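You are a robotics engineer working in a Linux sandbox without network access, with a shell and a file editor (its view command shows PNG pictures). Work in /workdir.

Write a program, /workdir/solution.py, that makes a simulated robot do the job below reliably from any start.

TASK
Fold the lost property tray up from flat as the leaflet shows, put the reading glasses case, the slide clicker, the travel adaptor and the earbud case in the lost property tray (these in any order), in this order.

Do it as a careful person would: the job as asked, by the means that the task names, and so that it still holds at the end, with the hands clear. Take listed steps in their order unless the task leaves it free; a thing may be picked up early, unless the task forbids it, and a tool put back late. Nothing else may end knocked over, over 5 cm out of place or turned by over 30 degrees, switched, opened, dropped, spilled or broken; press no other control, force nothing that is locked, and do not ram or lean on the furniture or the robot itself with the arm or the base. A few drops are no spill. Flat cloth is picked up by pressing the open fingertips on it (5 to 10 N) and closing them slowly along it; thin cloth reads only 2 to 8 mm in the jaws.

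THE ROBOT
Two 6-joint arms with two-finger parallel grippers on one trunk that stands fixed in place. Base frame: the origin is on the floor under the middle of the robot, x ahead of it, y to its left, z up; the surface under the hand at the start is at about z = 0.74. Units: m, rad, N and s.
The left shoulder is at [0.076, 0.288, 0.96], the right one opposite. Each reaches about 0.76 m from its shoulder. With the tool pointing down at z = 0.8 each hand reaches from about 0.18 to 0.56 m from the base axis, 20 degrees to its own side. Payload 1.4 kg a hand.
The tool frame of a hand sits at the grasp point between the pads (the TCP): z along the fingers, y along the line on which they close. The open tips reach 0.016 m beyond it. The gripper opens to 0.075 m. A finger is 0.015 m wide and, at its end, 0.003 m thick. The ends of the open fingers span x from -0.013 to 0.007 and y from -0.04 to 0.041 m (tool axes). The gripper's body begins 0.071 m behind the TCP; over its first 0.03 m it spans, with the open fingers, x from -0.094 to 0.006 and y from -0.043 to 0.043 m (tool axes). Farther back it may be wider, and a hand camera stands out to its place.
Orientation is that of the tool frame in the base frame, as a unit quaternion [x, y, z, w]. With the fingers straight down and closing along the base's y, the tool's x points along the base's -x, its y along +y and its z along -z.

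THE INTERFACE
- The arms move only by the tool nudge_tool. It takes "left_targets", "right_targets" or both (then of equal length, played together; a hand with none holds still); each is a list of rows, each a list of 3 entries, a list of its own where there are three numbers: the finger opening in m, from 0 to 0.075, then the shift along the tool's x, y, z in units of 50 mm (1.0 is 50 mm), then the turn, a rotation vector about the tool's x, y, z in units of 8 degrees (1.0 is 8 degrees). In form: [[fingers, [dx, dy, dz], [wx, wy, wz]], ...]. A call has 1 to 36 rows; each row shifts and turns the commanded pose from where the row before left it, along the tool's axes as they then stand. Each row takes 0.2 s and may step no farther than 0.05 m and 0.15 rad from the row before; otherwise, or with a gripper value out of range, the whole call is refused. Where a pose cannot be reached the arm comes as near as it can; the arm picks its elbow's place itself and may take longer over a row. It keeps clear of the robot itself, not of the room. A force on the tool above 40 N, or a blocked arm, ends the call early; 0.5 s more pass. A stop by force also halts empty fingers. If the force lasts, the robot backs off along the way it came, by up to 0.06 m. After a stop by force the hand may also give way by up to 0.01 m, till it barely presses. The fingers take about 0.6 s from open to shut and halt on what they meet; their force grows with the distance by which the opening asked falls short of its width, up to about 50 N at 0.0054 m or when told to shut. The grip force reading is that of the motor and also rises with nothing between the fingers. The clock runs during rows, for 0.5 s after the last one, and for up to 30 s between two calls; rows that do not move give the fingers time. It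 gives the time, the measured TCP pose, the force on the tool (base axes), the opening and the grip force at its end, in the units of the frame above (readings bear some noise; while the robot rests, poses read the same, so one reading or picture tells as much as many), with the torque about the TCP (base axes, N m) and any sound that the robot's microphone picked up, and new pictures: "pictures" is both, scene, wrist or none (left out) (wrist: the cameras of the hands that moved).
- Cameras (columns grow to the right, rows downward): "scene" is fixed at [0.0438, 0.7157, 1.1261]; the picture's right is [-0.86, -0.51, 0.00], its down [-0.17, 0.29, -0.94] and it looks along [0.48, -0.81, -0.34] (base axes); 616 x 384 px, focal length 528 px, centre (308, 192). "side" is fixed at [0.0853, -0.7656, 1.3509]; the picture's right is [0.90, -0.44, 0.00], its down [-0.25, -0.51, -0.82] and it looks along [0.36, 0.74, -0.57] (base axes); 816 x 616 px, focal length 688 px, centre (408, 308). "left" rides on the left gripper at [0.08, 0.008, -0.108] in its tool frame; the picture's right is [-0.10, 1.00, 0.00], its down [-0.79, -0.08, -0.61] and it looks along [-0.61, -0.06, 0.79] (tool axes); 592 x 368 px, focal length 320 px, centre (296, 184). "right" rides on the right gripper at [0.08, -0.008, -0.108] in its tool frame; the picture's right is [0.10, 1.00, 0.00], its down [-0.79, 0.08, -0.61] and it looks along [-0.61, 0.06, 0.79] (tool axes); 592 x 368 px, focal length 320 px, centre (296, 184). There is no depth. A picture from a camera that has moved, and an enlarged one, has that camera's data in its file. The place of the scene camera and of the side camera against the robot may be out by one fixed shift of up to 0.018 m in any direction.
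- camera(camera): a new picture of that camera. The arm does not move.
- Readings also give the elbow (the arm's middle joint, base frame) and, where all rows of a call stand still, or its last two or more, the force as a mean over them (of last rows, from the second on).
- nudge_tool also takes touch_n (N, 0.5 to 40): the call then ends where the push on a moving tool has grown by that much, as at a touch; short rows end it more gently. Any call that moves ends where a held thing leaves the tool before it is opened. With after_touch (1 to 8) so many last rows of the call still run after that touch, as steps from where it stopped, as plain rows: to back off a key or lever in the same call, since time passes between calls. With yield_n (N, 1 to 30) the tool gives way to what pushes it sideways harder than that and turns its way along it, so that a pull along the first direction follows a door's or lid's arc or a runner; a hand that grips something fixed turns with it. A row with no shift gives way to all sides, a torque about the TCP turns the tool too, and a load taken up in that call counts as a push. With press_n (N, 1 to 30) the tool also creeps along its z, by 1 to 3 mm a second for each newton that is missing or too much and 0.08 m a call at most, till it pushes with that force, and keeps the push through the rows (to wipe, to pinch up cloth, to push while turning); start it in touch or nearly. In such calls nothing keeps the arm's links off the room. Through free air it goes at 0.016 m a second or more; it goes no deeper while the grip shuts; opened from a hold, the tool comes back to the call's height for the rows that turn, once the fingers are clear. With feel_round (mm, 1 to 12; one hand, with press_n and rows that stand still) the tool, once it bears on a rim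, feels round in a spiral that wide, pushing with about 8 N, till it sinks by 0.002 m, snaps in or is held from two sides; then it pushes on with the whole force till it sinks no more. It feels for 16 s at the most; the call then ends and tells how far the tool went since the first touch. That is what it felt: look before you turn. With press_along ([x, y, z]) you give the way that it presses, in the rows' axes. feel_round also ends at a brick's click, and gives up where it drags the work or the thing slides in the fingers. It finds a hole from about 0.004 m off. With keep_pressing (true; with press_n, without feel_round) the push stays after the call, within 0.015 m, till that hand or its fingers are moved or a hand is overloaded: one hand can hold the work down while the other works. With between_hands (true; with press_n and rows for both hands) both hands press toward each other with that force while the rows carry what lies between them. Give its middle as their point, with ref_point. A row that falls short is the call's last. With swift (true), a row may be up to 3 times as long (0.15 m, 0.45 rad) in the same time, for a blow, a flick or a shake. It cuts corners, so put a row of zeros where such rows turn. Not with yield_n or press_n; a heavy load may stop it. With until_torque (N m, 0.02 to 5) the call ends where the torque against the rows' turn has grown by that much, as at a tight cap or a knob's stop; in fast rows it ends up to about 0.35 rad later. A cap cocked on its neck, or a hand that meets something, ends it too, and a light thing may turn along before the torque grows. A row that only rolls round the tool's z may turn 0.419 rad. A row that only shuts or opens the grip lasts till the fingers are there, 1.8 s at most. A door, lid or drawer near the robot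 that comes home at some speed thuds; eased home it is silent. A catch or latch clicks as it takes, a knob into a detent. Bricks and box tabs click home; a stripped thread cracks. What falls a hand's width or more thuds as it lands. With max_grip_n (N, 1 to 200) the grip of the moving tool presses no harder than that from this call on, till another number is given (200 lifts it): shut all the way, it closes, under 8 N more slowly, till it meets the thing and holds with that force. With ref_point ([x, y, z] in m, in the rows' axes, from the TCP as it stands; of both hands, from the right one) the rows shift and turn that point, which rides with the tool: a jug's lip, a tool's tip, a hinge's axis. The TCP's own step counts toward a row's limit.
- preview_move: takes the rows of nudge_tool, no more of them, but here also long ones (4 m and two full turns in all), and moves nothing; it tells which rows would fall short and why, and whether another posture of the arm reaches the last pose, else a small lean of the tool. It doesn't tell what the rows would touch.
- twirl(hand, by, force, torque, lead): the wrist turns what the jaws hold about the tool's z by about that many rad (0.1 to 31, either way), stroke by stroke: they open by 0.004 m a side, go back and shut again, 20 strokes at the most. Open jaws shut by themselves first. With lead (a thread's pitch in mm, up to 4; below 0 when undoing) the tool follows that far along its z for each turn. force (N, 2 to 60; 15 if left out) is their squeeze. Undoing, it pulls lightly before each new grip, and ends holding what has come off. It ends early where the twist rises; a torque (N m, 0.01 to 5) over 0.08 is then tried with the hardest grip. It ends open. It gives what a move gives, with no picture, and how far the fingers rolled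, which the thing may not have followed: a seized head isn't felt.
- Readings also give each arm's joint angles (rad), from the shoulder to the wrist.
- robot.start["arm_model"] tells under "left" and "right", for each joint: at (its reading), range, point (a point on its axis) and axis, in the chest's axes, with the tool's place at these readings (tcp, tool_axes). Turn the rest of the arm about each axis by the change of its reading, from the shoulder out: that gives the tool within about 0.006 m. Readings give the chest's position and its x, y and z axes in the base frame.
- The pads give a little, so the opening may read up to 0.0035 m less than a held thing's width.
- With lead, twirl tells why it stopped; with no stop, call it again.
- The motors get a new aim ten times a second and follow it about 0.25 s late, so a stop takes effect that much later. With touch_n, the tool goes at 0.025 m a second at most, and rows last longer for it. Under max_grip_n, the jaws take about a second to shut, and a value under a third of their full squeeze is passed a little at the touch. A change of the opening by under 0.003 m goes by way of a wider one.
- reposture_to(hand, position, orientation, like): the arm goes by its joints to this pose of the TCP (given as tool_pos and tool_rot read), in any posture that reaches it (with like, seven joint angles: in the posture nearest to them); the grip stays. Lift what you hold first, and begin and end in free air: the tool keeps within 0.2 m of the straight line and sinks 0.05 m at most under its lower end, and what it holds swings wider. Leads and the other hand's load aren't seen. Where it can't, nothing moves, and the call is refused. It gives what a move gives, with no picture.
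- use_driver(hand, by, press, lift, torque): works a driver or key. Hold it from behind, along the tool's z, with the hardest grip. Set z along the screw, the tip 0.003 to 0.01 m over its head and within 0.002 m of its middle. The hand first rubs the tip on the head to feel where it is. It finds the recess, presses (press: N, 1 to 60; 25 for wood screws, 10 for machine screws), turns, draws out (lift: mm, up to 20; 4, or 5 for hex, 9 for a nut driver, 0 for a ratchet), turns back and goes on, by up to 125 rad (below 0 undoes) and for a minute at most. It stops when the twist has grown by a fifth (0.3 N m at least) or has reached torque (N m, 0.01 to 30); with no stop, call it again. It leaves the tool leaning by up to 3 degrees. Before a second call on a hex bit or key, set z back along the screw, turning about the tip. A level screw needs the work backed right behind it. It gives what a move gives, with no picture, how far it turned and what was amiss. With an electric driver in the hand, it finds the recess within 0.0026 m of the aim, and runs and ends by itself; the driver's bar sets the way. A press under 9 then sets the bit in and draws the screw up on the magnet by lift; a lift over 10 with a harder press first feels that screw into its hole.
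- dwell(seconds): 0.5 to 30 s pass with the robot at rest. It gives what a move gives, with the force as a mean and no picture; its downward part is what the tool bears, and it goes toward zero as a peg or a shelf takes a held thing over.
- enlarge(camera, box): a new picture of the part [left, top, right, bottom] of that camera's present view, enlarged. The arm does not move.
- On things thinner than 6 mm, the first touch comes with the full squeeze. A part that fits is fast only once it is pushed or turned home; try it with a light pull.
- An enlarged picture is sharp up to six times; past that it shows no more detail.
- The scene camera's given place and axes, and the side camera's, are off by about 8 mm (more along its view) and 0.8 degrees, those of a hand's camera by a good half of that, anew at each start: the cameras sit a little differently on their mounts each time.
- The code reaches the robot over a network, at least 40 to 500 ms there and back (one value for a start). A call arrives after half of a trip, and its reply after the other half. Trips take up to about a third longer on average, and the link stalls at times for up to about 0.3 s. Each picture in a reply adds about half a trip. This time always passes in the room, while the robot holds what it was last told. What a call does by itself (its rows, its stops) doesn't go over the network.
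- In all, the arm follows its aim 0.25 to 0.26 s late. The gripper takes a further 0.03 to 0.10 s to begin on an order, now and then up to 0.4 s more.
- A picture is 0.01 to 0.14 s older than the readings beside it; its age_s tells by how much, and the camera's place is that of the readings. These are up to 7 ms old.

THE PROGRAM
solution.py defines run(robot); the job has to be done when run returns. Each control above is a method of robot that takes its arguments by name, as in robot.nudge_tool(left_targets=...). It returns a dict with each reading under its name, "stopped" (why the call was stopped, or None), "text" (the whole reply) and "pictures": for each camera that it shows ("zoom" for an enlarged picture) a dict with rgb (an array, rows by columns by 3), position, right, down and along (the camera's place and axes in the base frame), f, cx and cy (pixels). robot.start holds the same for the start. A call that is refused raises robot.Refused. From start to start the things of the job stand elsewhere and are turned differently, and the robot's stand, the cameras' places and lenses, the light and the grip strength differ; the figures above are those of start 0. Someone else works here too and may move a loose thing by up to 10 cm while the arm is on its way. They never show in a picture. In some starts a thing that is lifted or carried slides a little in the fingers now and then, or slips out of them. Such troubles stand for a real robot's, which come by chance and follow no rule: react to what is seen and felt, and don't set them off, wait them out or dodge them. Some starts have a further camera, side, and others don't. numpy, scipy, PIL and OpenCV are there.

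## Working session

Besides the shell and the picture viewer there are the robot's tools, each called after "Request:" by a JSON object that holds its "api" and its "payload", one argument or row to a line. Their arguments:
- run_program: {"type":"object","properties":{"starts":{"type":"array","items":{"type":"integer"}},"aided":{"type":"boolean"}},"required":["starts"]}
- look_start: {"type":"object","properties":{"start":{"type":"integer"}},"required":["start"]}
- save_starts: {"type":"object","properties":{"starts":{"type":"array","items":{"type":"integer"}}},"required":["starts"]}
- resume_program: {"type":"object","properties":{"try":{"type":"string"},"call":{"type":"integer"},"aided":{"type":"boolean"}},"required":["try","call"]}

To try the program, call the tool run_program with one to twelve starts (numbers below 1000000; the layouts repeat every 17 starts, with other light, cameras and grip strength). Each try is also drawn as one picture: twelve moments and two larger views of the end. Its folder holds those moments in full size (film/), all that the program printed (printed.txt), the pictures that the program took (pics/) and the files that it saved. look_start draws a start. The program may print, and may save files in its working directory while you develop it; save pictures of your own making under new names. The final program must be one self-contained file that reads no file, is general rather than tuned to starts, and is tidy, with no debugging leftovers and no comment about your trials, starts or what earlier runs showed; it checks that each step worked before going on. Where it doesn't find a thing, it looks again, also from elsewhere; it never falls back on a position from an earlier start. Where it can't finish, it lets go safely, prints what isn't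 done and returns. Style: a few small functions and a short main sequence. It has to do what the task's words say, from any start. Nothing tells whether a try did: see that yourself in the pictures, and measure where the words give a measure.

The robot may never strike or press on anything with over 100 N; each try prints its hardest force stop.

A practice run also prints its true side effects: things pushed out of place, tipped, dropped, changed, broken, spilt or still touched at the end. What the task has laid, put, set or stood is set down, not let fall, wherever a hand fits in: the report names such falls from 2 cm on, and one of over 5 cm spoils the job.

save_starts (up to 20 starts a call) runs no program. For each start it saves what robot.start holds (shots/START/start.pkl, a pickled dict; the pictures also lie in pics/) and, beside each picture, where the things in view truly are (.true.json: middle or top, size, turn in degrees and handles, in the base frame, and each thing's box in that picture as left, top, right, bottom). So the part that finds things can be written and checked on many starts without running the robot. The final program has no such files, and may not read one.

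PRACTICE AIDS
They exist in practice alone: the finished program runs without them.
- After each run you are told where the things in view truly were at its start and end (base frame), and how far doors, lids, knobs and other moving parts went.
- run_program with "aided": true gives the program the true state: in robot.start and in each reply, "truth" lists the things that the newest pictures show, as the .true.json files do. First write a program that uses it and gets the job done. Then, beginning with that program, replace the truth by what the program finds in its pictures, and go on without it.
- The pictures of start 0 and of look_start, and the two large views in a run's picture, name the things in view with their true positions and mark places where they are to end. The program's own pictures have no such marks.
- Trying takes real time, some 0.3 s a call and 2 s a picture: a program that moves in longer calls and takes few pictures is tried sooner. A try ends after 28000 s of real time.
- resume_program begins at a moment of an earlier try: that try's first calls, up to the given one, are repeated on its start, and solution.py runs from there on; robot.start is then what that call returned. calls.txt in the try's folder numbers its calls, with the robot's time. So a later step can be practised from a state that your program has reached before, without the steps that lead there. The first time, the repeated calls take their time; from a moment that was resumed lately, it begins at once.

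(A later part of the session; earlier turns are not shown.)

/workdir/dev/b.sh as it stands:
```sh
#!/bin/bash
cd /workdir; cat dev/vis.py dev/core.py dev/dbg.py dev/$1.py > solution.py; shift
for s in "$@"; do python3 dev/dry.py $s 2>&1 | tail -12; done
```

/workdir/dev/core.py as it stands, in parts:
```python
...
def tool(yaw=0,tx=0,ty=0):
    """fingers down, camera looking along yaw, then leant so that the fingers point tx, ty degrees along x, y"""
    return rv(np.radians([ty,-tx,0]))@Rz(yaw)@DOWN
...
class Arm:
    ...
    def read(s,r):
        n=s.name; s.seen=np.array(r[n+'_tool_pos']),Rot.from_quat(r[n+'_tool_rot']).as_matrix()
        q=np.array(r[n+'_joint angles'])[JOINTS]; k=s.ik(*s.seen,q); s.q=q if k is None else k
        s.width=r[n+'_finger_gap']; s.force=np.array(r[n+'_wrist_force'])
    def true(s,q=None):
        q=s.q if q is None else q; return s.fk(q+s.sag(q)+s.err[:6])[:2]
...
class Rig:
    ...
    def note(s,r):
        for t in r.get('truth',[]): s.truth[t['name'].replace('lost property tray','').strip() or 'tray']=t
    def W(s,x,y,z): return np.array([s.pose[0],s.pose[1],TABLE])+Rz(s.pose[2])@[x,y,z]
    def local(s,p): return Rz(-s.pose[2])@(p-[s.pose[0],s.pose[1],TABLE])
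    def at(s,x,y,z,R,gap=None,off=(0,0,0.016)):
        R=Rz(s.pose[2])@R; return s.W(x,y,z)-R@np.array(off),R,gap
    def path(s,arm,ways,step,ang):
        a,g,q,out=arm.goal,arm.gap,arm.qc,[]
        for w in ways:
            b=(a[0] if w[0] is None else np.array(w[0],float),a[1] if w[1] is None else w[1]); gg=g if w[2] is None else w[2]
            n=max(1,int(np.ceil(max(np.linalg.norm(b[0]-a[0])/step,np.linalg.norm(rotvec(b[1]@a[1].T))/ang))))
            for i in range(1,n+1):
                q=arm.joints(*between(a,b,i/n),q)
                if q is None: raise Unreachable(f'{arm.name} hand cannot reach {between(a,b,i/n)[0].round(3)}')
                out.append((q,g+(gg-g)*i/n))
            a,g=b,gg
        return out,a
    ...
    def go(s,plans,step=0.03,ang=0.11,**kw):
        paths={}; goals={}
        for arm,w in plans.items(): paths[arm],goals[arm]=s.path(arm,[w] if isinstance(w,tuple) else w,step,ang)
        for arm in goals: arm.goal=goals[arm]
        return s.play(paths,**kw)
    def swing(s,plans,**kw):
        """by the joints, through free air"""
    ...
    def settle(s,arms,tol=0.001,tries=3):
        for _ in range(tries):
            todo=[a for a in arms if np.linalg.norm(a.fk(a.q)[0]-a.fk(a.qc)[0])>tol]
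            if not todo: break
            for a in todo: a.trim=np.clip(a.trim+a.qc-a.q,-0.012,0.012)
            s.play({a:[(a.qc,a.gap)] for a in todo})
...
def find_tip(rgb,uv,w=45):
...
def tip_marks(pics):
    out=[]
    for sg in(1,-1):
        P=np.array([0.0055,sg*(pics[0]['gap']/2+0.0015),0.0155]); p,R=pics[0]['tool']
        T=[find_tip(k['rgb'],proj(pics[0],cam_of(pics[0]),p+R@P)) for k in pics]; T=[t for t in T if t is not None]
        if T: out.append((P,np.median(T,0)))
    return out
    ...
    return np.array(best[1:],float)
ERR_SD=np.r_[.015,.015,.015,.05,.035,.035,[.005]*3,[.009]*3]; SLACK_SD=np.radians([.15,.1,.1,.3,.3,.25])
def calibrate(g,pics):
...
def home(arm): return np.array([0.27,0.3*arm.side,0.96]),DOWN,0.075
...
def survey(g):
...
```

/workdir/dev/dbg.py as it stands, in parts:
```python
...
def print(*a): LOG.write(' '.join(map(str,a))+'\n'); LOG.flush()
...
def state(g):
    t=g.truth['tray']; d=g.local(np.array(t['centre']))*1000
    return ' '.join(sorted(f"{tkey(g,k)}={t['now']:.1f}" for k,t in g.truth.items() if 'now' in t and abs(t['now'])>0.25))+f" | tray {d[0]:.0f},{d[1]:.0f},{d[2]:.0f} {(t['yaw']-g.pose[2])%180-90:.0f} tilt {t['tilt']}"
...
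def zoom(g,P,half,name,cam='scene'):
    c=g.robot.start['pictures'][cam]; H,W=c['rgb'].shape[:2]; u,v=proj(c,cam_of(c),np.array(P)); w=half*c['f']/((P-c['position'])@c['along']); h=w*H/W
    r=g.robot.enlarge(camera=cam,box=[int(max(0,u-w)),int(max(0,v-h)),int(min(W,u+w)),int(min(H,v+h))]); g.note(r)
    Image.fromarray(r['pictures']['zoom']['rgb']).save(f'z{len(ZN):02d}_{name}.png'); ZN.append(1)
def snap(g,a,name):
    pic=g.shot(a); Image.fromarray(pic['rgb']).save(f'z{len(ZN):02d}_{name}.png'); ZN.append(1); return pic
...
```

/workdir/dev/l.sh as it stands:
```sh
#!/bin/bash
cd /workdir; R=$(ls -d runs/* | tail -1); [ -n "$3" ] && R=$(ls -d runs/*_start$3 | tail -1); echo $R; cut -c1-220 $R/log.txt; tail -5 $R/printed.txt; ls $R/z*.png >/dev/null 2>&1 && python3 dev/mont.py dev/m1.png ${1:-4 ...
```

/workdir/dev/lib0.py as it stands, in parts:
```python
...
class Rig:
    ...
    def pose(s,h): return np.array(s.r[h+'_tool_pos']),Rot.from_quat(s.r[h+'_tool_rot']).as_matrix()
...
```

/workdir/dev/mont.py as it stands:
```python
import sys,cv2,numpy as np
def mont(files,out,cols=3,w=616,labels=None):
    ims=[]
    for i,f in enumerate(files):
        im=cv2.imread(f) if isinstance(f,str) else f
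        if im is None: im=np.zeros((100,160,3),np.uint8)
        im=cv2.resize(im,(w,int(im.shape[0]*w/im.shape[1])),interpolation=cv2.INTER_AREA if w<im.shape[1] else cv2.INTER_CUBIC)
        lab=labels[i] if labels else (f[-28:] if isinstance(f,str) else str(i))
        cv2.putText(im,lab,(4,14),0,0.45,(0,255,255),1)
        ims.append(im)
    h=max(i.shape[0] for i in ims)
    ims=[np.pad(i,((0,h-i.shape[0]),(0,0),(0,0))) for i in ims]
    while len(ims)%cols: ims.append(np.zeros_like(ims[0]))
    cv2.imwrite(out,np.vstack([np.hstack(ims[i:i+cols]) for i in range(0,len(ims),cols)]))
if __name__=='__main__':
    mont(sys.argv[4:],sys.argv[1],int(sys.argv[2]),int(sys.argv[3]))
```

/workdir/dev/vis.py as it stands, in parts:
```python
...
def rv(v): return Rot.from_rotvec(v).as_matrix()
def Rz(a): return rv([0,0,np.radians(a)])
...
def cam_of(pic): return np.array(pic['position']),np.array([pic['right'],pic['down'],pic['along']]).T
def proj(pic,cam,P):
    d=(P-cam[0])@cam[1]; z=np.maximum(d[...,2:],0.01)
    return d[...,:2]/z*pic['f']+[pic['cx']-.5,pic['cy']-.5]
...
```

```bash
cd /workdir && cat > dev/e9.py <<'EOF'
def roll_lift(g,A,E,dyaw,yaw,over,name,creep=0,gap=0.075,rise=0.009,r0=-3,r1=35,tw=8):
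    """dyaw: direction of push; yaw: tool yaw (+-90 from dyaw)"""
    E=np.array([*E,0]); d=Rz(dyaw)@[1,0,0]; sg=-np.sign(tool(yaw)[:,1]@d); off=np.array([-0.007,sg*gap/2,0.016])
    def P(s,z,roll,twist,lean=0):
        "s,z of the heel; twist>0: heel leads"
        R=rv(np.radians(lean)*np.cross(d,[0,0,1]))@Rz(yaw-sg*twist)@tool(0,roll); return g.at(*(E+s*d+[0,0,z]),R,gap,off)
    def sh(t):
        p,R=A.true(); print(t,[(g.local(p+R@[x,off[1],0.016])*1000).round(1).tolist() for x in(-0.007,0.006)],state(g))
    g.swing({A:P(-0.012,0.06,r0,tw,5)}); g.go({A:P(-0.008,0.01,r0,tw,5)},hold=1); g.settle([A]); sh(name+' above')
    g.go({A:P(-0.008,-0.003,r0,tw,5)},step=0.005); sh(' down')
    g.go({A:P(over,-0.001,r0,tw,5)},step=0.005); sh(' push')
    g.go({A:P(over,rise,r0,tw,5)},step=0.004); sh(' lift')
    for i in range(creep): g.note(g.robot.dwell(seconds=2)); print('    ',state(g))
    g.go({A:P(over,rise+0.002,r1,tw,5)},ang=0.1); sh(' roll')
    g.go({A:P(over,rise+0.002,r1,-tw,20)},ang=0.1); sh(' swap'); snap(g,A,name+'swap')
    g.go({A:P(over+0.003,0.025,r1,-tw,20)},step=0.005); sh(' up')
    return P,sh
def run(robot):
    g=Rig(robot); survey(g); L,R=g.arms; print(state(g))
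    for A,B,b,over in((L,R,1,0.018),(R,L,-1,0.025)):
        H=lambda z:g.at(0,-0.06*b,z,tool(0,0,15*b),0)
        g.swing({B:H(0.08)}); g.go({B:H(-0.025)},step=0.01)
        P,sh=roll_lift(g,A,(0,0.233*b),-90*b,0,over,f'end{b}',3*(b>0))
        for s,z in((0.03,0.04),(0.05,0.04),(0.07,0.04),(0.09,0.04),(0.105,0.04)):
            g.go({A:P(s,z,35,0,20)},step=0.005); sh(f'  {s}')
        zoom(g,g.W(0,0.12*b,0.04),0.2,'held','side' if b<0 else 'scene')
        g.go({A:P(0.0,0.04,35,0,20)},step=0.01); print('  back',state(g))
        for i in range(2): g.note(robot.dwell(seconds=5)); print('    ',state(g))
        g.go({A:P(-0.02,0.15,35,0,20),B:H(0.12)}); g.swing({a:home(a) for a in g.arms})
EOF
dev/b.sh e9 16; cd /tmp/dry; grep -A7 above log.txt | cut -c1-90
```

```text
dry done
end1 above [[-0.2, 241.0, 10.0], [-13.0, 242.9, 10.5]]  | tray -13,3,1 0 tilt 0
 down [[-0.2, 241.0, -3.0], [-13.0, 242.9, -2.5]]  | tray -13,3,1 0 tilt 0
 push [[-0.2, 215.0, -1.0], [-13.0, 216.9, -0.5]]  | tray -13,3,1 0 tilt 0
 lift [[-0.2, 215.0, 9.0], [-13.0, 216.9, 9.5]]  | tray -13,3,1 0 tilt 0
      | tray -13,3,1 0 tilt 0
      | tray -13,3,1 0 tilt 0
      | tray -13,3,1 0 tilt 0
 roll [[-0.2, 215.0, 10.9], [-10.7, 215.9, 3.4]]  | tray -13,3,1 0 tilt 0
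--
end-1 above [[-0.2, -241.1, 10.0], [-13.0, -242.9, 10.5]]  | tray -13,3,1 0 tilt 0
 down [[-0.2, -241.1, -3.0], [-13.0, -242.9, -2.5]]  | tray -13,3,1 0 tilt 0
 push [[-0.2, -208.1, -1.0], [-13.0, -209.9, -0.5]]  | tray -13,3,1 0 tilt 0
 lift [[-0.2, -208.1, 9.0], [-13.0, -209.9, 9.5]]  | tray -13,3,1 0 tilt 0
 roll [[-0.1, -208.1, 10.9], [-10.7, -208.9, 3.4]]  | tray -13,3,1 0 tilt 0
 swap [[-0.1, -208.1, 10.9], [-10.7, -204.1, 4.4]]  | tray -13,3,1 0 tilt 0
 up [[-0.1, -205.1, 24.9], [-10.7, -201.1, 18.4]]  | tray -13,3,1 0 tilt 0
  0.03 [[-0.1, -203.1, 39.9], [-10.8, -200.5, 32.9]]  | tray -13,3,1 0 tilt 0
```

Request:
{"api": "run_program", "payload": {
  "starts": [16],
  "aided": true
}}

```text
start 16: the program ran to its end; ended at 120 s after 66 calls; force stops 0; side effects: none; picture: runs/015_start16/film.png
truly, at the start (base frame, m): lost property tray middle [0.332, 0.038, 0.741], turned -92.0 degrees; reading glasses case middle [0.373, 0.377, 0.756], turned 9.0 degrees; lost property tray inside top [0.336, 0.038, 0.743], turned -92.0 degrees; slide clicker middle [0.569, -0.261, 0.75], turned 104.0 degrees; travel adaptor middle [0.297, -0.318, 0.759], turned 51.0 degrees; earbud case middle [0.242, 0.392, 0.752], turned -98.0 degrees; lost property tray left outer wall middle [0.338, 0.188, 0.741], turned to 0.0 degrees (shut 90.0, open 0.0); lost property tray left wall top middle [0.339, 0.218, 0.741], turned to 0.0 degrees (shut 90.0, open 0.0); lost property tray left inner wall middle [0.34, 0.247, 0.741], turned to 0.0 degrees (shut 90.0, open 0.0); lost property tray left back ear middle [0.44, 0.188, 0.741], turned to 0.0 degrees (shut 90.0, open 0.0); lost property tray left front ear middle [0.236, 0.196, 0.741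], turned to 0.0 degrees (shut 90.0, open 0.0); lost property tray right front ear middle [0.224, -0.112, 0.741], turned to 0.0 degrees (shut 90.0, open 0.0); lost property tray right outer wall middle [0.326, -0.112, 0.741], turned to 0.0 degrees (shut 90.0, open 0.0); lost property tray front wall middle [0.229, 0.042, 0.741], turned to 0.0 degrees (shut 90.0, open 0.0); lost property tray right wall top middle [0.325, -0.142, 0.741], turned to 0.0 degrees (shut 90.0, open 0.0); lost property tray back wall middle [0.435, 0.034, 0.741], turned to 0.0 degrees (shut 90.0, open 0.0)
truly, at the end (base frame, m): lost property tray middle [0.334, 0.047, 0.741], turned -92.0 degrees; reading glasses case middle [0.373, 0.377, 0.756], turned 9.0 degrees; lost property tray inside top [0.338, 0.047, 0.743], turned -92.0 degrees; slide clicker middle [0.569, -0.261, 0.75], turned 104.0 degrees; travel adaptor middle [0.297, -0.318, 0.759], turned 51.0 degrees; earbud case middle [0.242, 0.392, 0.752], turned -98.0 degrees; lost property tray left inner wall middle [0.342, 0.255, 0.749], turned to 8.8 degrees (shut 90.0, open 0.0); lost property tray left wall top middle [0.341, 0.227, 0.742], turned to 5.6 degrees (shut 90.0, open 0.0); lost property tray left front ear middle [0.238, 0.205, 0.742], turned to 0.0 degrees (shut 90.0, open 0.0); lost property tray left outer wall middle [0.34, 0.197, 0.742], turned to 0.1 degrees (shut 90.0, open 0.0); lost property tray right inner wall middle [0.325, -0.162, 0.742], turned to 0.6 degrees (shut 90.0, open 0.0); lost property tray left back ear middle [0.442, 0.197, 0.742], turned to 0.1 degrees (shut 90.0, open 0.0); lost property tray right wall top middle [0.327, -0.133, 0.742], turned to 0.5 degrees (shut 90.0, open 0.0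); lost property tray right front ear middle [0.226, -0.103, 0.742], turned to -0.0 degrees (shut 90.0, open 0.0); lost property tray right outer wall middle [0.328, -0.103, 0.742], turned to 0.1 degrees (shut 90.0, open 0.0); lost property tray front wall middle [0.231, 0.051, 0.742], turned to 0.1 degrees (shut 90.0, open 0.0)
truly, parts that move: lost property tray left outer wall turns from 90 (shut) to 0 (open) degrees: 0 at the start, -0.1 to 8.4 on the way, 0.1 at the end; lost property tray left wall top turns from 90 (shut) to 0 (open) degrees: 0 at the start, 0 to 17.8 on the way, 5.6 at the end; lost property tray left inner wall turns from 90 (shut) to 0 (open) degrees: 0 at the start, 0 to 24.9 on the way, 8.8 at the end; lost property tray left back ear turns from 90 (shut) to 0 (open) degrees: 0 at the start, 0 to 0.1 on the way, 0.1 at the end; lost property tray left front ear turns from 90 (shut) to 0 (open) degrees: 0 at the start, 0 to 0 on the way, 0 at the end; lost property tray right front ear turns from 90 (shut) to 0 (open) degrees: 0 at the start, 0 to 0 on the way, -0 at the end; lost property tray right outer wall turns from 90 (shut) to 0 (open) degrees: 0 at the start, 0 to 4.3 on the way, 0.1 at the end; lost property tray front wall turns from 90 (shut) to 0 (open) degrees: 0 at the start, 0 to 0.1 on the way, 0.1 at the end
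```

```bash
cd /workdir && dev/l.sh 2 500
```

```text
runs/015_start16
coarse [ 0.345  0.035 -2.   ]
CAL [0.3249 0.0466 0.2717] 1274 1633 0.15 [2, 2] [(array([-1.9, -0.5,  0. ,  4. ,  0.4,  0.7]), array([-7.6,  1.3,  5.3])), (array([ 2.7, -1.6,  0.4, -2.6,  0.9, -0.8]), array([-2. ,  1.1, -0.1]))]
 | tray 7,-9,1 -2 tilt 0
end1 above [[-0.5, 240.8, 10.0], [-13.4, 242.7, 10.6]]  | tray 8,-8,1 -2 tilt 0
 down [[0.7, 241.4, 0.5], [-12.1, 243.2, 1.0]]  | tray 8,-8,1 -2 tilt 0
 push [[-0.2, 232.0, 1.8], [-13.1, 233.8, 2.5]] oL=0.6 | tray 8,-8,1 -2 tilt 0
 lift [[-0.2, 232.2, 7.0], [-13.1, 234.1, 7.8]] iL=0.5 oL=2.5 tL=0.8 | tray 8,-8,1 -2 tilt 0
     iL=0.5 oL=2.5 tL=0.8 | tray 8,-8,1 -2 tilt 0
     iL=0.5 oL=2.5 tL=0.8 | tray 8,-8,1 -2 tilt 0
     iL=0.6 oL=2.5 tL=0.9 | tray 8,-8,1 -2 tilt 0
 roll [[-1.7, 231.5, 12.6], [-12.4, 232.4, 5.2]] iL=4.0 tL=4.6 | tray 8,-8,1 -2 tilt 0
 swap [[-1.3, 235.5, 11.3], [-11.7, 231.8, 4.5]] iL=2.7 oL=0.9 tL=2.8 | tray 8,-8,1 -2 tilt 0
 up [[-1.2, 234.0, 22.1], [-11.6, 230.2, 15.3]] iL=3.3 oL=5.3 tL=3.8 | tray 8,-8,1 -2 tilt 0
  0.03 [[-1.1, 228.5, 36.5], [-11.7, 225.9, 29.3]] iL=7.4 oL=8.4 tL=8.1 | tray 8,-8,1 -2 tilt 0
  0.05 [[-0.5, 225.7, 37.0], [-10.9, 223.4, 29.6]] iL=11.1 oL=5.5 tL=11.5 | tray 8,-8,1 -2 tilt 0
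  0.07 [[0.1, 221.3, 38.3], [-10.2, 219.2, 30.7]] iL=18.2 tL=17.8 | tray 8,-8,1 -2 tilt 0
  0.09 [[1.1, 218.5, 39.7], [-9.0, 216.6, 31.8]] iL=20.7 tL=17.8 | tray 8,-8,1 -2 tilt 0
  0.105 [[1.6, 215.4, 42.2], [-8.5, 213.9, 34.1]] iL=24.9 tL=17.2 | tray 8,-8,1 -2 tilt 0
  back iL=8.9 tL=5.7 | tray 8,-8,1 -2 tilt 0
     iL=8.9 tL=5.7 | tray 8,-8,1 -2 tilt 0
     iL=8.8 tL=5.7 | tray 8,-8,1 -2 tilt 0
end-1 above [[0.9, -240.6, 9.5], [-11.9, -242.5, 10.0]] iL=8.8 tL=5.7 | tray 8,-8,1 -2 tilt 0
 down [[1.0, -240.0, 0.4], [-11.8, -241.9, 0.9]] iL=8.8 tL=5.7 | tray 8,-8,1 -2 tilt 0
 push [[-2.0, -228.5, 1.3], [-14.8, -230.4, 2.0]] iL=8.8 iR=0.5 tL=5.7 tR=0.7 | tray 8,-8,1 -2 tilt 0
 lift [[-2.2, -228.5, 5.8], [-15.0, -230.4, 6.6]] iL=8.8 iR=0.7 oR=2.1 tL=5.7 tR=0.9 | tray 8,-8,1 -2 tilt 0
STOP None [('right hand out of reach, approached as far as the arm can', "row 7 (row 7: the arm would meet the robot's body; short by 0.002 m and 0.105 rad)")]
 roll [[-1.0, -228.2, 9.1], [-12.4, -229.5, 3.1]] iL=8.8 iR=2.1 tL=5.7 tR=2.1 | tray 8,-8,1 -2 tilt 0
STOP None [('right hand out of reach, approached as far as the arm can', "row 1 (row 1: the arm would meet the robot's body; short by 0.005 m and 0.087 rad)")]
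 swap [[-0.7, -228.2, 8.8], [-12.2, -229.5, 2.8]] iL=8.8 iR=2.1 tL=5.7 tR=2.0 | tray 8,-8,1 -2 tilt 0
 up [[-4.4, -230.2, 16.0], [-14.9, -226.4, 9.3]] iL=8.8 iR=1.9 oR=2.7 tL=5.7 tR=2.2 | tray 7,-8,1 -3 tilt 0
STOP None [('right hand out of reach, approached as far as the arm can', "row 3 (row 3: the arm would meet the robot's body; short by 0.003 m and 0.035 rad)")]
  0.03 [[-1.9, -228.6, 23.9], [-12.2, -225.0, 16.8]] iL=8.8 iR=4.4 oR=4.3 tL=5.6 tR=4.8 | tray 8,-7,1 -2 tilt 0
STOP None [('right hand out of reach, approached as far as the arm can', "row 2 (row 2: the arm would meet the robot's body; short by 0.004 m and 0.017 rad)")]
  0.05 [[-1.4, -227.9, 25.2], [-11.7, -224.4, 18.1]] iL=8.8 iR=5.0 oR=4.3 tL=5.6 tR=5.4 | tray 8,-7,1 -2 tilt 0
STOP None [('right hand out of reach, approached as far as the arm can', "row 1 (row 1: the arm would meet the robot's body; short by 0.004 m and 0.017 rad)")]
  0.07 [[-1.6, -227.8, 25.1], [-11.9, -224.3, 18.1]] iL=8.8 iR=5.1 oR=4.3 tL=5.6 tR=5.4 | tray 8,-7,1 -2 tilt 0
STOP None [('right hand out of reach, approached as far as the arm can', "row 1 (row 1: the arm would meet the robot's body; short by 0.005 m and 0.017 rad)")]
  0.09 [[-1.5, -227.8, 25.2], [-11.8, -224.4, 18.2]] iL=8.8 iR=5.1 oR=4.3 tL=5.6 tR=5.4 | tray 8,-7,1 -2 tilt 0
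STOP None [('right hand out of reach, approached as far as the arm can', "row 1 (row 1: the arm would meet the robot's body; short by 0.006 m and 0.0 rad)")]
  0.105 [[-1.5, -227.8, 25.2], [-11.8, -224.4, 18.2]] iL=8.8 iR=5.1 oR=4.3 tL=5.6 tR=5.4 | tray 8,-7,1 -2 tilt 0
STOP None [('right hand out of reach, approached as far as the arm can', "row 1 (row 1: the arm would meet the robot's body; short by 0.009 m and 0.087 rad)")]
  back iL=8.8 iR=5.1 oR=4.3 tL=5.6 tR=5.4 | tray 8,-7,1 -2 tilt 0
     iL=8.8 iR=5.1 oR=4.3 tL=5.6 tR=5.5 | tray 9,-7,1 -2 tilt 0
     iL=8.8 iR=5.2 oR=4.3 tL=5.6 tR=5.5 | tray 9,-7,1 -2 tilt 0
STOP None [('right hand out of reach, approached as far as the arm can', "row 1 (row 1: the arm would meet the robot's body; short by 0.026 m and 0.035 rad)")]
```

View /workdir/dev/m1.png

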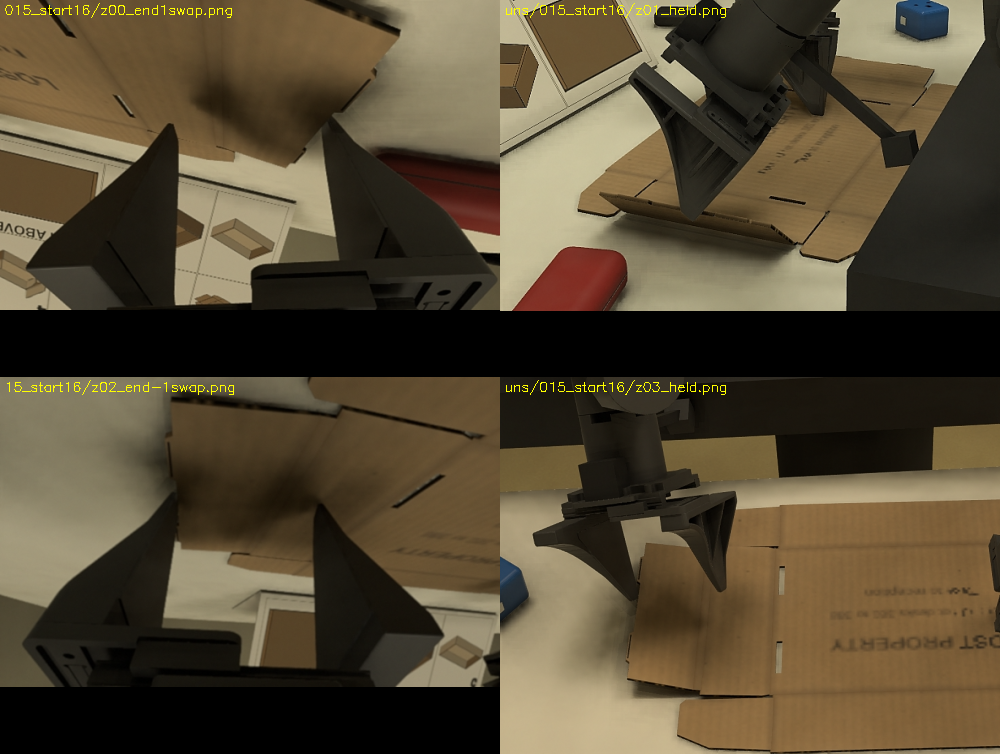

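```bash
cd /workdir && sed -n 28,40p runs/015_start16/calls.txt | cut -c1-250
```

```text
28 54.7 s nudge_tool
29 54.8 s camera
30 56.0 s nudge_tool
31 57.4 s nudge_tool
32 59.0 s nudge_tool
33 60.3 s nudge_tool
34 61.7 s nudge_tool
35 63.0 s nudge_tool
36 63.1 s enlarge
37 66.0 s nudge_tool
38 71.5 s dwell
39 77.1 s dwell
40 78.6 s nudge_tool
```

```bash
cd /workdir && python3 - <<'EOF'
import re
s=open('dev/e9.py').read()
head=s[:s.index('def run')].replace("for x in(-0.007,0.006)],state(g))","for x in(0.006,)],(Rz(-g.pose[2])@A.force).round(1),state(g))")
open('dev/e10.py','w').write(head+'''def run(robot):
    g=Rig(robot); survey(g); L,R=g.arms; print(state(g))
    A,B=R,L; Y=-0.0
    H=lambda z:g.at(0.06,Y,z,Rz(-50)@tool(0,20),0.075)
    g.swing({B:H(0.08)}); g.go({B:H(-0.035)},step=0.01); print('hold',B.force)
    P,sh=roll_lift(g,A,(-0.1293,Y),0,90,0.03,'near',rise=0.012)
    for a in np.radians([30,40,50,60]):
        g.go({A:P(0.053-0.04*np.cos(a),0.04*np.sin(a)+0.01,35,0,20)},step=0.005); sh(f'  {np.degrees(a):.0f}')
    zoom(g,g.W(-0.05,0,0.04),0.2,'held','side')
    g.go({A:P(-0.01,0.03,35,0,20)},step=0.01); sh('  back')
    T=lambda a,r=0.04:g.at(-0.0765-r*np.cos(np.radians(a)),Y,r*np.sin(np.radians(a)),tool(90,15,20),0.075,(0.006,0.0375,0.016))
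    g.go({A:P(-0.015,0.015,20,0,15)},step=0.01); g.go({A:T(20,0.055)},step=0.01); a0=30
    for a in(90,90,115,140,165):
        g.go({A:[T(k) for k in np.arange(a0,a+1,5)]},hold=1); sh(f'fold {a}'); a0=a-50
        g.go({A:[T(k) for k in np.arange(a,a0-1,-10)]}); sh('   back')
        g.note(robot.dwell(seconds=5)); print('    ',state(g))
    zoom(g,g.W(-0.05,0,0.04),0.2,'end','side')
    g.note(robot.dwell(seconds=30)); print('    ',state(g))
''')
EOF
dev/b.sh e10 4; cd /tmp/dry; grep -A3 -e above -e 'fold 90' log.txt | cut -c1-90
```

```text
call 31 CLOSE 0.044
call 32 CLOSE -0.005
call 33 CLOSE -0.005
call 35 CLOSE -0.005
call 36 CLOSE -0.005
call 38 CLOSE -0.022
call 39 CLOSE -0.022
call 41 CLOSE -0.037
call 42 CLOSE -0.037
call 44 CLOSE -0.045
call 45 CLOSE -0.045
dry done
near above [[-139.3, -13.0, 10.5]] [-0.6 -0.7  0.9]  | tray -9,-0,1 1 tilt 0
 down [[-139.3, -13.0, -2.5]] [-0.6 -0.7  0.9]  | tray -9,-0,1 1 tilt 0
 push [[-101.3, -13.0, -0.5]] [-0.6 -0.7  0.9]  | tray -9,-0,1 1 tilt 0
 lift [[-101.3, -13.0, 12.5]] [-0.6 -0.7  0.9]  | tray -9,-0,1 1 tilt 0
--
fold 90 [[-76.7, -0.1, 39.9]] [-0.6 -0.7  0.9]  | tray -9,-0,1 1 tilt 0
   back [[-107.3, -0.1, 25.7]] [-0.6 -0.7  0.9]  | tray -9,-0,1 1 tilt 0
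      | tray -9,-0,1 1 tilt 0
fold 90 [[-76.7, -0.1, 39.9]] [-0.6 -0.7  0.9]  | tray -9,-0,1 1 tilt 0
   back [[-107.3, -0.1, 25.7]] [-0.6 -0.7  0.9]  | tray -9,-0,1 1 tilt 0
      | tray -9,-0,1 1 tilt 0
fold 115 [[-59.8, -0.1, 36.2]] [-0.6 -0.7  0.9]  | tray -9,-0,1 1 tilt 0
```

```bash
cd /workdir && python3 - <<'EOF'
s=open('dev/e10.py').read()
s=s.replace("H=lambda z:g.at(0.06,Y,z,","H=lambda z,y=0.02,x=0.075:g.at(x,y,z,")
s=s.replace("    T=lambda","    g.go({B:[H(0.02),H(0.02,0.12,0.06),H(-0.035,0.12,0.06)]},step=0.015); Y=-0.02\n    T=lambda")
open('dev/e10.py','w').write(s)
EOF
dev/b.sh e10 4
```

```text
call 16 CLOSE 0.016
call 17 CLOSE 0.029
call 18 CLOSE 0.03
call 19 CLOSE -0.005
call 20 CLOSE -0.01
call 21 CLOSE -0.011
call 45 CLOSE 0.048
call 46 CLOSE 0.048
dry done
```

Request:
{"api": "run_program", "payload": {
  "starts": [4],
  "aided": true
}}

```text
start 4: the program crashed; ended at 30 s after 13 calls; force stops 0; side effects: none; picture: runs/016_start4/film.png
truly, at the start (base frame, m): lost property tray middle [0.401, -0.001, 0.741], turned 97.0 degrees; reading glasses case middle [0.439, 0.33, 0.756], turned -54.0 degrees; lost property tray inside top [0.397, -0.002, 0.743], turned 97.0 degrees; slide clicker middle [0.426, -0.485, 0.75], turned 120.0 degrees; travel adaptor middle [0.309, -0.352, 0.759], turned -102.0 degrees; earbud case middle [0.292, 0.314, 0.752], turned 23.0 degrees; lost property tray right back ear middle [0.282, 0.14, 0.741], turned to 0.0 degrees (shut 90.0, open 0.0); lost property tray right outer wall middle [0.384, 0.148, 0.741], turned to 0.0 degrees (shut 90.0, open 0.0); lost property tray right wall top middle [0.38, 0.177, 0.741], turned to 0.0 degrees (shut 90.0, open 0.0); lost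 property tray right inner wall middle [0.377, 0.207, 0.741], turned to 0.0 degrees (shut 90.0, open 0.0); lost property tray back wall middle [0.299, -0.013, 0.741], turned to 0.0 degrees (shut 90.0, open 0.0); lost property tray right front ear middle [0.485, 0.164, 0.741], turned to 0.0 degrees (shut 90.0, open 0.0); lost property tray left back ear middle [0.318, -0.166, 0.741], turned to 0.0 degrees (shut 90.0, open 0.0); lost property tray front wall middle [0.504, 0.011, 0.741], turned to 0.0 degrees (shut 90.0, open 0.0); lost property tray left wall top middle [0.422, -0.18, 0.741], turned to 0.0 degrees (shut 90.0, open 0.0); lost property tray left outer wall middle [0.419, -0.15, 0.741], turned to 0.0 degrees (shut 90.0, open 0.0)
truly, at the end (base frame, m): lost property tray middle [0.401, -0.001, 0.741], turned 97.0 degrees; reading glasses case middle [0.439, 0.33, 0.756], turned -54.0 degrees; lost property tray inside top [0.397, -0.002, 0.743], turned 97.0 degrees; slide clicker middle [0.426, -0.485, 0.75], turned 120.0 degrees; travel adaptor middle [0.309, -0.352, 0.759], turned -102.0 degrees; earbud case middle [0.292, 0.314, 0.752], turned 23.0 degrees; lost property tray right inner wall middle [0.377, 0.207, 0.741], turned to 0.0 degrees (shut 90.0, open 0.0); lost property tray left back ear middle [0.318, -0.166, 0.741], turned to 0.0 degrees (shut 90.0, open 0.0); lost property tray right back ear middle [0.282, 0.14, 0.741], turned to 0.0 degrees (shut 90.0, open 0.0); lost property tray right wall top middle [0.38, 0.177, 0.741], turned to 0.0 degrees (shut 90.0, open 0.0); lost property tray left inner wall middle [0.426, -0.209, 0.741], turned to 0.0 degrees (shut 90.0, open 0.0); lost property tray right outer wall middle [0.384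, 0.148, 0.741], turned to 0.0 degrees (shut 90.0, open 0.0); lost property tray left wall top middle [0.422, -0.18, 0.741], turned to 0.0 degrees (shut 90.0, open 0.0); lost property tray left outer wall middle [0.419, -0.15, 0.741], turned to 0.0 degrees (shut 90.0, open 0.0); lost property tray right front ear middle [0.485, 0.164, 0.741], turned to 0.0 degrees (shut 90.0, open 0.0); lost property tray back wall middle [0.299, -0.013, 0.741], turned to 0.0 degrees (shut 90.0, open 0.0)
truly, parts that move: lost property tray right back ear turns from 90 (shut) to 0 (open) degrees: 0 at the start, 0 to 0 on the way, 0 at the end; lost property tray right outer wall turns from 90 (shut) to 0 (open) degrees: 0 at the start, 0 to 0 on the way, 0 at the end; lost property tray right wall top turns from 90 (shut) to 0 (open) degrees: 0 at the start, 0 to 0 on the way, 0 at the end; lost property tray right inner wall turns from 90 (shut) to 0 (open) degrees: 0 at the start, 0 to 0 on the way, 0 at the end; lost property tray back wall turns from 90 (shut) to 0 (open) degrees: 0 at the start, 0 to 0 on the way, 0 at the end; lost property tray right front ear turns from 90 (shut) to 0 (open) degrees: 0 at the start, 0 to 0 on the way, 0 at the end; lost property tray left back ear turns from 90 (shut) to 0 (open) degrees: 0 at the start, 0 to 0 on the way, 0 at the end; lost property tray front wall turns from 90 (shut) to 0 (open) degrees: 0 at the start, 0 to 0 on the way, 0 at the end
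solution.py:235: RuntimeWarning: Mean of empty slice.
  return np.array([x0+(xs[(ys>y+3)&(ys<y+9)].mean()-1)/3,y0+(y-1)/3])
  ret = ret.dtype.type(ret / rcount)
solution.py:62: RuntimeWarning: invalid value encountered in cast
  cv2.fillPoly(m,[np.clip(proj(pic,cam,(PANELS[k][3]+[0,0,s])@R.T+t)*16,-3e5,3e5).round().astype(np.int32)],1,shift=4)
  r = _umath_linalg.det(a, signature=signature)
Traceback (most recent call last):
  File "solution.py", line 342, in run
    g.swing({B:H(0.08)}); g.go({B:H(-0.035)},step=0.01); print('hold',B.force)
    ~~~~~~~^^^^^^^^^^^^^
  File "solution.py", line 205, in swing
    q=arm.joints(p,R)
  File "solution.py", line 153, in joints
    q=s.ik(p,R,s.qc if q is None else q)
  File "solution.py", line 135, in ik
    a,B,P,A=s.fk(q); e=np.r_[p-a,0.2*rotvec(R@B.T)]
                                     ~~~~~~^^^^^^^
  File "solution.py", line 115, in rotvec
    def rotvec(R): return Rot.from_matrix(R).as_rotvec()
                          ~~~~~~~~~~~~~~~^^^
  File "scipy/spatial/transform/_rotation.pyx", line 1159, in scipy.spatial.transform._rotation.Rotation.from_matrix
numpy.linalg.LinAlgError: SVD did not converge
```

```bash
cd /workdir && dev/l.sh 3 400
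```

```text
runs/016_start4
coarse [0.41 0.   6.  ]
CAL [nan nan nan] 0 0 9 [2, 2] [(array([nan, nan, nan, nan, nan, nan]), array([nan, nan, nan])), (array([nan, nan, nan, nan, nan, nan]), array([nan, nan, nan]))]
 | tray nan,nan,nan nan tilt 0
    u, s, vh = gufunc(a, signature=signature)
               ~~~~~~^^^^^^^^^^^^^^^^^^^^^^^^
    raise LinAlgError("SVD did not converge")
numpy.linalg.LinAlgError: SVD did not converge
```

```bash
cd /workdir && ls runs/016_start4/pics | head -30 | tr '\n' ' '; python3 - <<'EOF'
import glob,cv2,numpy as np
fs=sorted(glob.glob('/workdir/runs/016_start4/pics/*left.png'))[-5:]+sorted(glob.glob('/workdir/runs/016_start4/pics/*right.png'))[-5:]
ims=[cv2.imread(f)[100:200,150:450] for f in fs]
im=np.vstack([np.hstack(ims[i:i+3]) for i in(0,2,5,7)]); cv2.imwrite('/workdir/dev/m1.png',np.clip(im*1.5,0,255).astype(np.uint8))
EOF
```

```text
000_left.json 000_left.png 000_right.json 000_right.png 000_scene.json 000_scene.png 000_side.json 000_side.png 002_left.json 002_left.png 003_left.json 003_left.png 005_left.json 005_left.png 006_left.json 006_left.png 007_left.json 007_left.png 010_right.json 010_right.png 011_right.json 011_right.png 013_right.json 013_right.png 014_right.json 014_right.png 015_right.json 015_right.png 
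```

View /workdir/dev/m1.png

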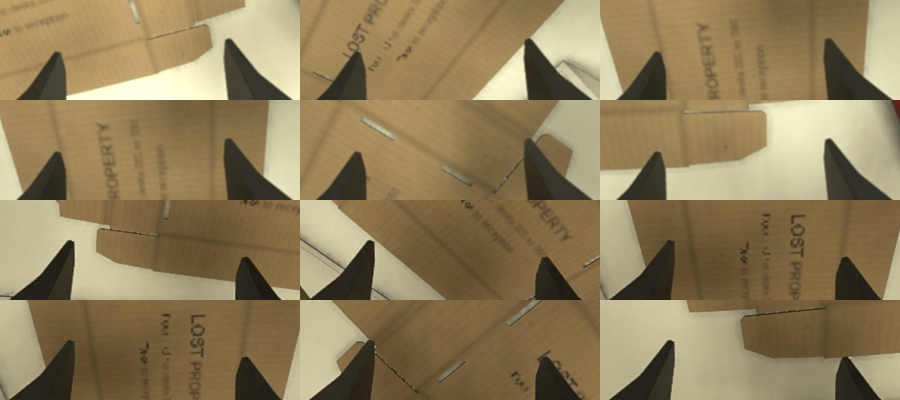

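```bash
cd /workdir && python3 - <<'EOF'
s=open('dev/core.py').read()
s=s.replace("""T=[find_tip(k['rgb'],proj(pics[0],cam_of(pics[0]),p+R@P)) for k in pics]; T=[t for t in T if t is not None]
        if T: out.append((P,np.median(T,0)))""","""T=find_tip(np.percentile([k['rgb'] for k in pics],65,axis=0),proj(pics[0],cam_of(pics[0]),p+R@P))
        if T is not None and np.isfinite(T).all(): out.append((P,T))""")
s=s.replace("ERR_SD=np.r_[.015,","ERR_SD=np.r_[.008,")
open('dev/core.py','w').write(s)
s=open('dev/e10.py').read()
s=s.replace("H=lambda z,y=0.02,x=0.075:g.at(x,y,z,Rz(-50)@tool(0,20),0.075)","H=lambda z,y=0.04,x=0.11:g.at(x,y,z,Rz(-50)@tool(0,20),0.075)")
open('dev/e10.py','w').write(s)
EOF
dev/b.sh e10 4
```

```text
call 19 CLOSE 0.025
call 20 CLOSE 0.022
call 21 CLOSE 0.024
call 45 CLOSE 0.048
call 46 CLOSE 0.048
dry done
```

Request:
{"api": "run_program", "payload": {
  "starts": [4],
  "aided": true
}}

```text
start 4: the program ran to its end; ended at 151 s after 51 calls; force stops 0; side effects: lost tray is still touched; lost tray right side is still touched; picture: runs/017_start4/film.png
truly, at the start (base frame, m): lost property tray middle [0.401, -0.001, 0.741], turned 97.0 degrees; reading glasses case middle [0.439, 0.33, 0.756], turned -54.0 degrees; lost property tray inside top [0.397, -0.002, 0.743], turned 97.0 degrees; slide clicker middle [0.426, -0.485, 0.75], turned 120.0 degrees; travel adaptor middle [0.309, -0.352, 0.759], turned -102.0 degrees; earbud case middle [0.292, 0.314, 0.752], turned 23.0 degrees; lost property tray right back ear middle [0.282, 0.14, 0.741], turned to 0.0 degrees (shut 90.0, open 0.0); lost property tray right outer wall middle [0.384, 0.148, 0.741], turned to 0.0 degrees (shut 90.0, open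 0.0); lost property tray right wall top middle [0.38, 0.177, 0.741], turned to 0.0 degrees (shut 90.0, open 0.0); lost property tray right inner wall middle [0.377, 0.207, 0.741], turned to 0.0 degrees (shut 90.0, open 0.0); lost property tray back wall middle [0.299, -0.013, 0.741], turned to 0.0 degrees (shut 90.0, open 0.0); lost property tray right front ear middle [0.485, 0.164, 0.741], turned to 0.0 degrees (shut 90.0, open 0.0); lost property tray left back ear middle [0.318, -0.166, 0.741], turned to 0.0 degrees (shut 90.0, open 0.0); lost property tray front wall middle [0.504, 0.011, 0.741], turned to 0.0 degrees (shut 90.0, open 0.0); lost property tray left wall top middle [0.422, -0.18, 0.741], turned to 0.0 degrees (shut 90.0, open 0.0); lost property tray left outer wall middle [0.419, -0.15, 0.741], turned to 0.0 degrees (shut 90.0, open 0.0)
truly, at the end (base frame, m): lost property tray middle [0.423, -0.011, 0.741], turned 97.0 degrees; reading glasses case middle [0.439, 0.33, 0.756], turned -54.0 degrees; lost property tray inside top [0.419, -0.012, 0.743], turned 97.0 degrees; slide clicker middle [0.426, -0.485, 0.75], turned 120.0 degrees; travel adaptor middle [0.309, -0.352, 0.759], turned -102.0 degrees; earbud case middle [0.292, 0.314, 0.752], turned 23.0 degrees; lost property tray right outer wall middle [0.404, 0.137, 0.741], turned to -0.0 degrees (shut 90.0, open 0.0); lost property tray right front ear middle [0.505, 0.154, 0.742], turned to 0.0 degrees (shut 90.0, open 0.0); lost property tray right wall top middle [0.401, 0.167, 0.741], turned to 0.3 degrees (shut 90.0, open 0.0); lost property tray back wall middle [0.321, -0.024, 0.742], turned to 0.0 degrees (shut 90.0, open 0.0); lost property tray right inner wall middle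 [0.397, 0.196, 0.742], turned to -0.0 degrees (shut 90.0, open 0.0); lost property tray right back ear middle [0.303, 0.129, 0.742], turned to 0.0 degrees (shut 90.0, open 0.0); lost property tray front wall middle [0.526, 0.002, 0.741], turned to 0.0 degrees (shut 90.0, open 0.0); lost property tray left outer wall middle [0.442, -0.16, 0.742], turned to 0.0 degrees (shut 90.0, open 0.0); lost property tray left back ear middle [0.342, -0.177, 0.742], turned to -0.0 degrees (shut 90.0, open 0.0); lost property tray left wall top middle [0.446, -0.19, 0.742], turned to -0.0 degrees (shut 90.0, open 0.0)
truly, parts that move: lost property tray right back ear turns from 90 (shut) to 0 (open) degrees: 0 at the start, 0 to 0 on the way, 0 at the end; lost property tray right outer wall turns from 90 (shut) to 0 (open) degrees: 0 at the start, 0 to 0.1 on the way, -0 at the end; lost property tray right wall top turns from 90 (shut) to 0 (open) degrees: 0 at the start, 0 to 0.3 on the way, 0.3 at the end; lost property tray right inner wall turns from 90 (shut) to 0 (open) degrees: 0 at the start, 0 to 0 on the way, -0 at the end; lost property tray back wall turns from 90 (shut) to 0 (open) degrees: 0 at the start, 0 to 0.9 on the way, 0 at the end; lost property tray right front ear turns from 90 (shut) to 0 (open) degrees: 0 at the start, 0 to 0 on the way, 0 at the end; lost property tray left back ear turns from 90 (shut) to 0 (open) degrees: 0 at the start, 0 to 0 on the way, -0 at the end; lost property tray front wall turns from 90 (shut) to 0 (open) degrees: 0 at the start, 0 to 1.4 on the way, 0 at the end
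```

```bash
cd /workdir && dev/l.sh 3 400
```

```text
runs/017_start4
coarse [0.41 0.   6.  ]
CAL [ 0.3933 -0.0025  6.8548] 1317 1634 0.18 [2, 2] [(array([ 0.5, -0.6, -0.5,  2. ,  1.2,  1.5]), array([-0.3,  0.3, -2.1])), (array([ 1.2, -0.9, -0.3,  1.2,  2.5, -1.5]), array([-1.6, -3.1,  2.4]))]
 | tray 8,1,1 0 tilt 0
hold [-6.6  5.2 13. ]
near above [[-139.1, -12.5, 10.7]] [-2.4 -1.9  1.4]  | tray 10,-2,2 0 tilt 0
 down [[-138.5, -13.2, 2.9]] [-1.7 -1.4  3.3]  | tray 10,-2,2 0 tilt 0
 push [[-119.8, -17.9, 3.7]] [-12.4  -6.7   4.7] N=0.8 | tray 19,-6,1 -1 tilt 0
 lift [[-118.6, -18.7, 6.5]] [-2.1  0.7 -1.4] F=0.5 N=0.9 | tray 21,-6,2 -1 tilt 0
 roll [[-115.4, -16.9, 3.4]] [-2.6 -1.9  3.3]  | tray 23,-8,1 -1 tilt 0
 swap [[-114.1, -13.4, 3.2]] [-1.9 -2.7  3.4]  | tray 24,-8,2 -1 tilt 0
 up [[-113.1, -15.3, 8.6]] [-2.7 -0.3 -3.5] F=1.4 | tray 25,-10,3 -1 tilt 1
  30 [[-106.8, -12.0, 21.1]] [ 3.7  2.  -1.3]  | tray 27,-11,1 0 tilt 0
  40 [[-104.8, -11.9, 23.8]] [ 0.1  0.9 -2.5]  | tray 27,-11,1 0 tilt 0
  50 [[-98.1, -12.0, 29.5]] [-0.4  0.1 -1.1]  | tray 27,-11,1 0 tilt 0
  60 [[-91.8, -11.3, 33.6]] [-0.7 -0.6 -1.8]  | tray 27,-11,1 0 tilt 0
  back [[-135.5, -12.1, 19.6]] [ 2.7  0.7 -1.3]  | tray 27,-11,1 0 tilt 0
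fold 90 [[-73.7, -20.3, 39.7]] [-2.5 -1.   0.7]  | tray 26,-11,1 0 tilt 0
   back [[-105.1, -22.5, 22.2]] [ 2.1 -0.3 -1.8]  | tray 26,-11,1 0 tilt 0
      | tray 26,-11,1 0 tilt 0
fold 90 [[-74.6, -20.5, 39.6]] [-1.9 -0.4  0.2]  | tray 26,-11,1 0 tilt 0
   back [[-104.0, -21.0, 23.2]] [ 7.   3.2 -3. ]  | tray 26,-11,1 0 tilt 0
      | tray 26,-11,1 0 tilt 0
fold 115 [[-58.6, -21.3, 36.9]] [-1.4 -0.1  0.4]  | tray 27,-11,1 0 tilt 0
   back [[-91.9, -21.4, 33.5]] [ 4.9  3.1 -1.3]  | tray 27,-11,1 0 tilt 0
      | tray 27,-11,1 0 tilt 0
fold 140 [[-44.6, -19.5, 25.1]] [-1.3 -0.4  0.7]  | tray 26,-12,1 0 tilt 0
   back [[-74.0, -22.1, 36.3]] [ 2.8  1.1 -1. ]  | tray 26,-12,1 0 tilt 0
      | tray 27,-12,1 0 tilt 0
fold 165 [[-35.2, -20.5, 10.1]] [-2.  -0.1  0.3]  | tray 27,-12,1 0 tilt 0
   back [[-54.0, -21.3, 33.1]] [ 2.8  1.9 -2.3] tL=0.3 | tray 27,-12,1 0 tilt 0
     tL=0.3 | tray 27,-12,1 0 tilt 0
     tL=0.3 | tray 28,-12,1 0 tilt 0
```

```bash
cd /workdir && python3 - <<'EOF'
s=open('dev/core.py').read()
s=s.replace("out.append((q,g+(gg-g)*i/n))","out.append((q,gg))")
open('dev/core.py','w').write(s)
EOF
cat > dev/e11.py <<'EOF'
def refit(g):
    "aided: follow the blank's true movement"
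    t=g.truth['tray']; now=np.r_[t['centre'][:2],t['yaw']%180-90]
    if hasattr(g,'t0'): g.pose=g.pose+now-g.t0
    g.t0=now
def run(robot):
    g=Rig(robot); survey(g); L,A=g.arms; print(state(g)); refit(g)
    Y=-0.03; a=0.012; Lw=0.053
    def P(z,th,gap,w=None,rho0=-2.4):
        c,s=a+Lw*np.cos(np.radians(th)),Lw*np.sin(np.radians(th)); w=np.hypot(c,s) if w is None else w
        return g.at(-0.0765+a,Y,z,tool(90,-rho0-np.degrees(np.arctan2(s,c))),gap,(0,-w/2,0.016))
    def sh(t): p,R=A.true(); print(t,[(g.local(p+R@[0,k*A.width/2,0.016])*1000).round(1)[::2].tolist() for k in(1,-1)],round(A.width*1e3,1),g.r['right_grip_force'],A.force,state(g))
    for press,grip in((0.03,6),(0.045,12)):
        g.swing({A:P(0.06,0,0.075,0.075)},max_grip_n=grip); g.go({A:P(0.012,0,0.075,0.075)},hold=1); g.settle([A]); sh('above')
        g.go({A:P(-press,0,0.075,0.075)},hold=1,step=0.008); sh('down')
        g.go({A:P(-press,0,0.0)},hold=6); sh('close'); snap(g,A,'close')
        for th in(3,6,10,15,22,30,45,60):
            g.go({A:P(-press,th,0.0)},hold=1,ang=0.03); sh(th)
            if A.width<0.03: break
        zoom(g,g.W(-0.08,Y,0.02),0.1,'end','side')
        g.go({A:(None,None,0.075)},hold=4); sh('open')
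        g.go({A:P(0.08,20,0.075)}); sh('up'); refit(g)
        if max(t.get('now',0) for t in g.truth.values())>8: break
EOF
dev/b.sh e11 4
```

```text
dry done
```

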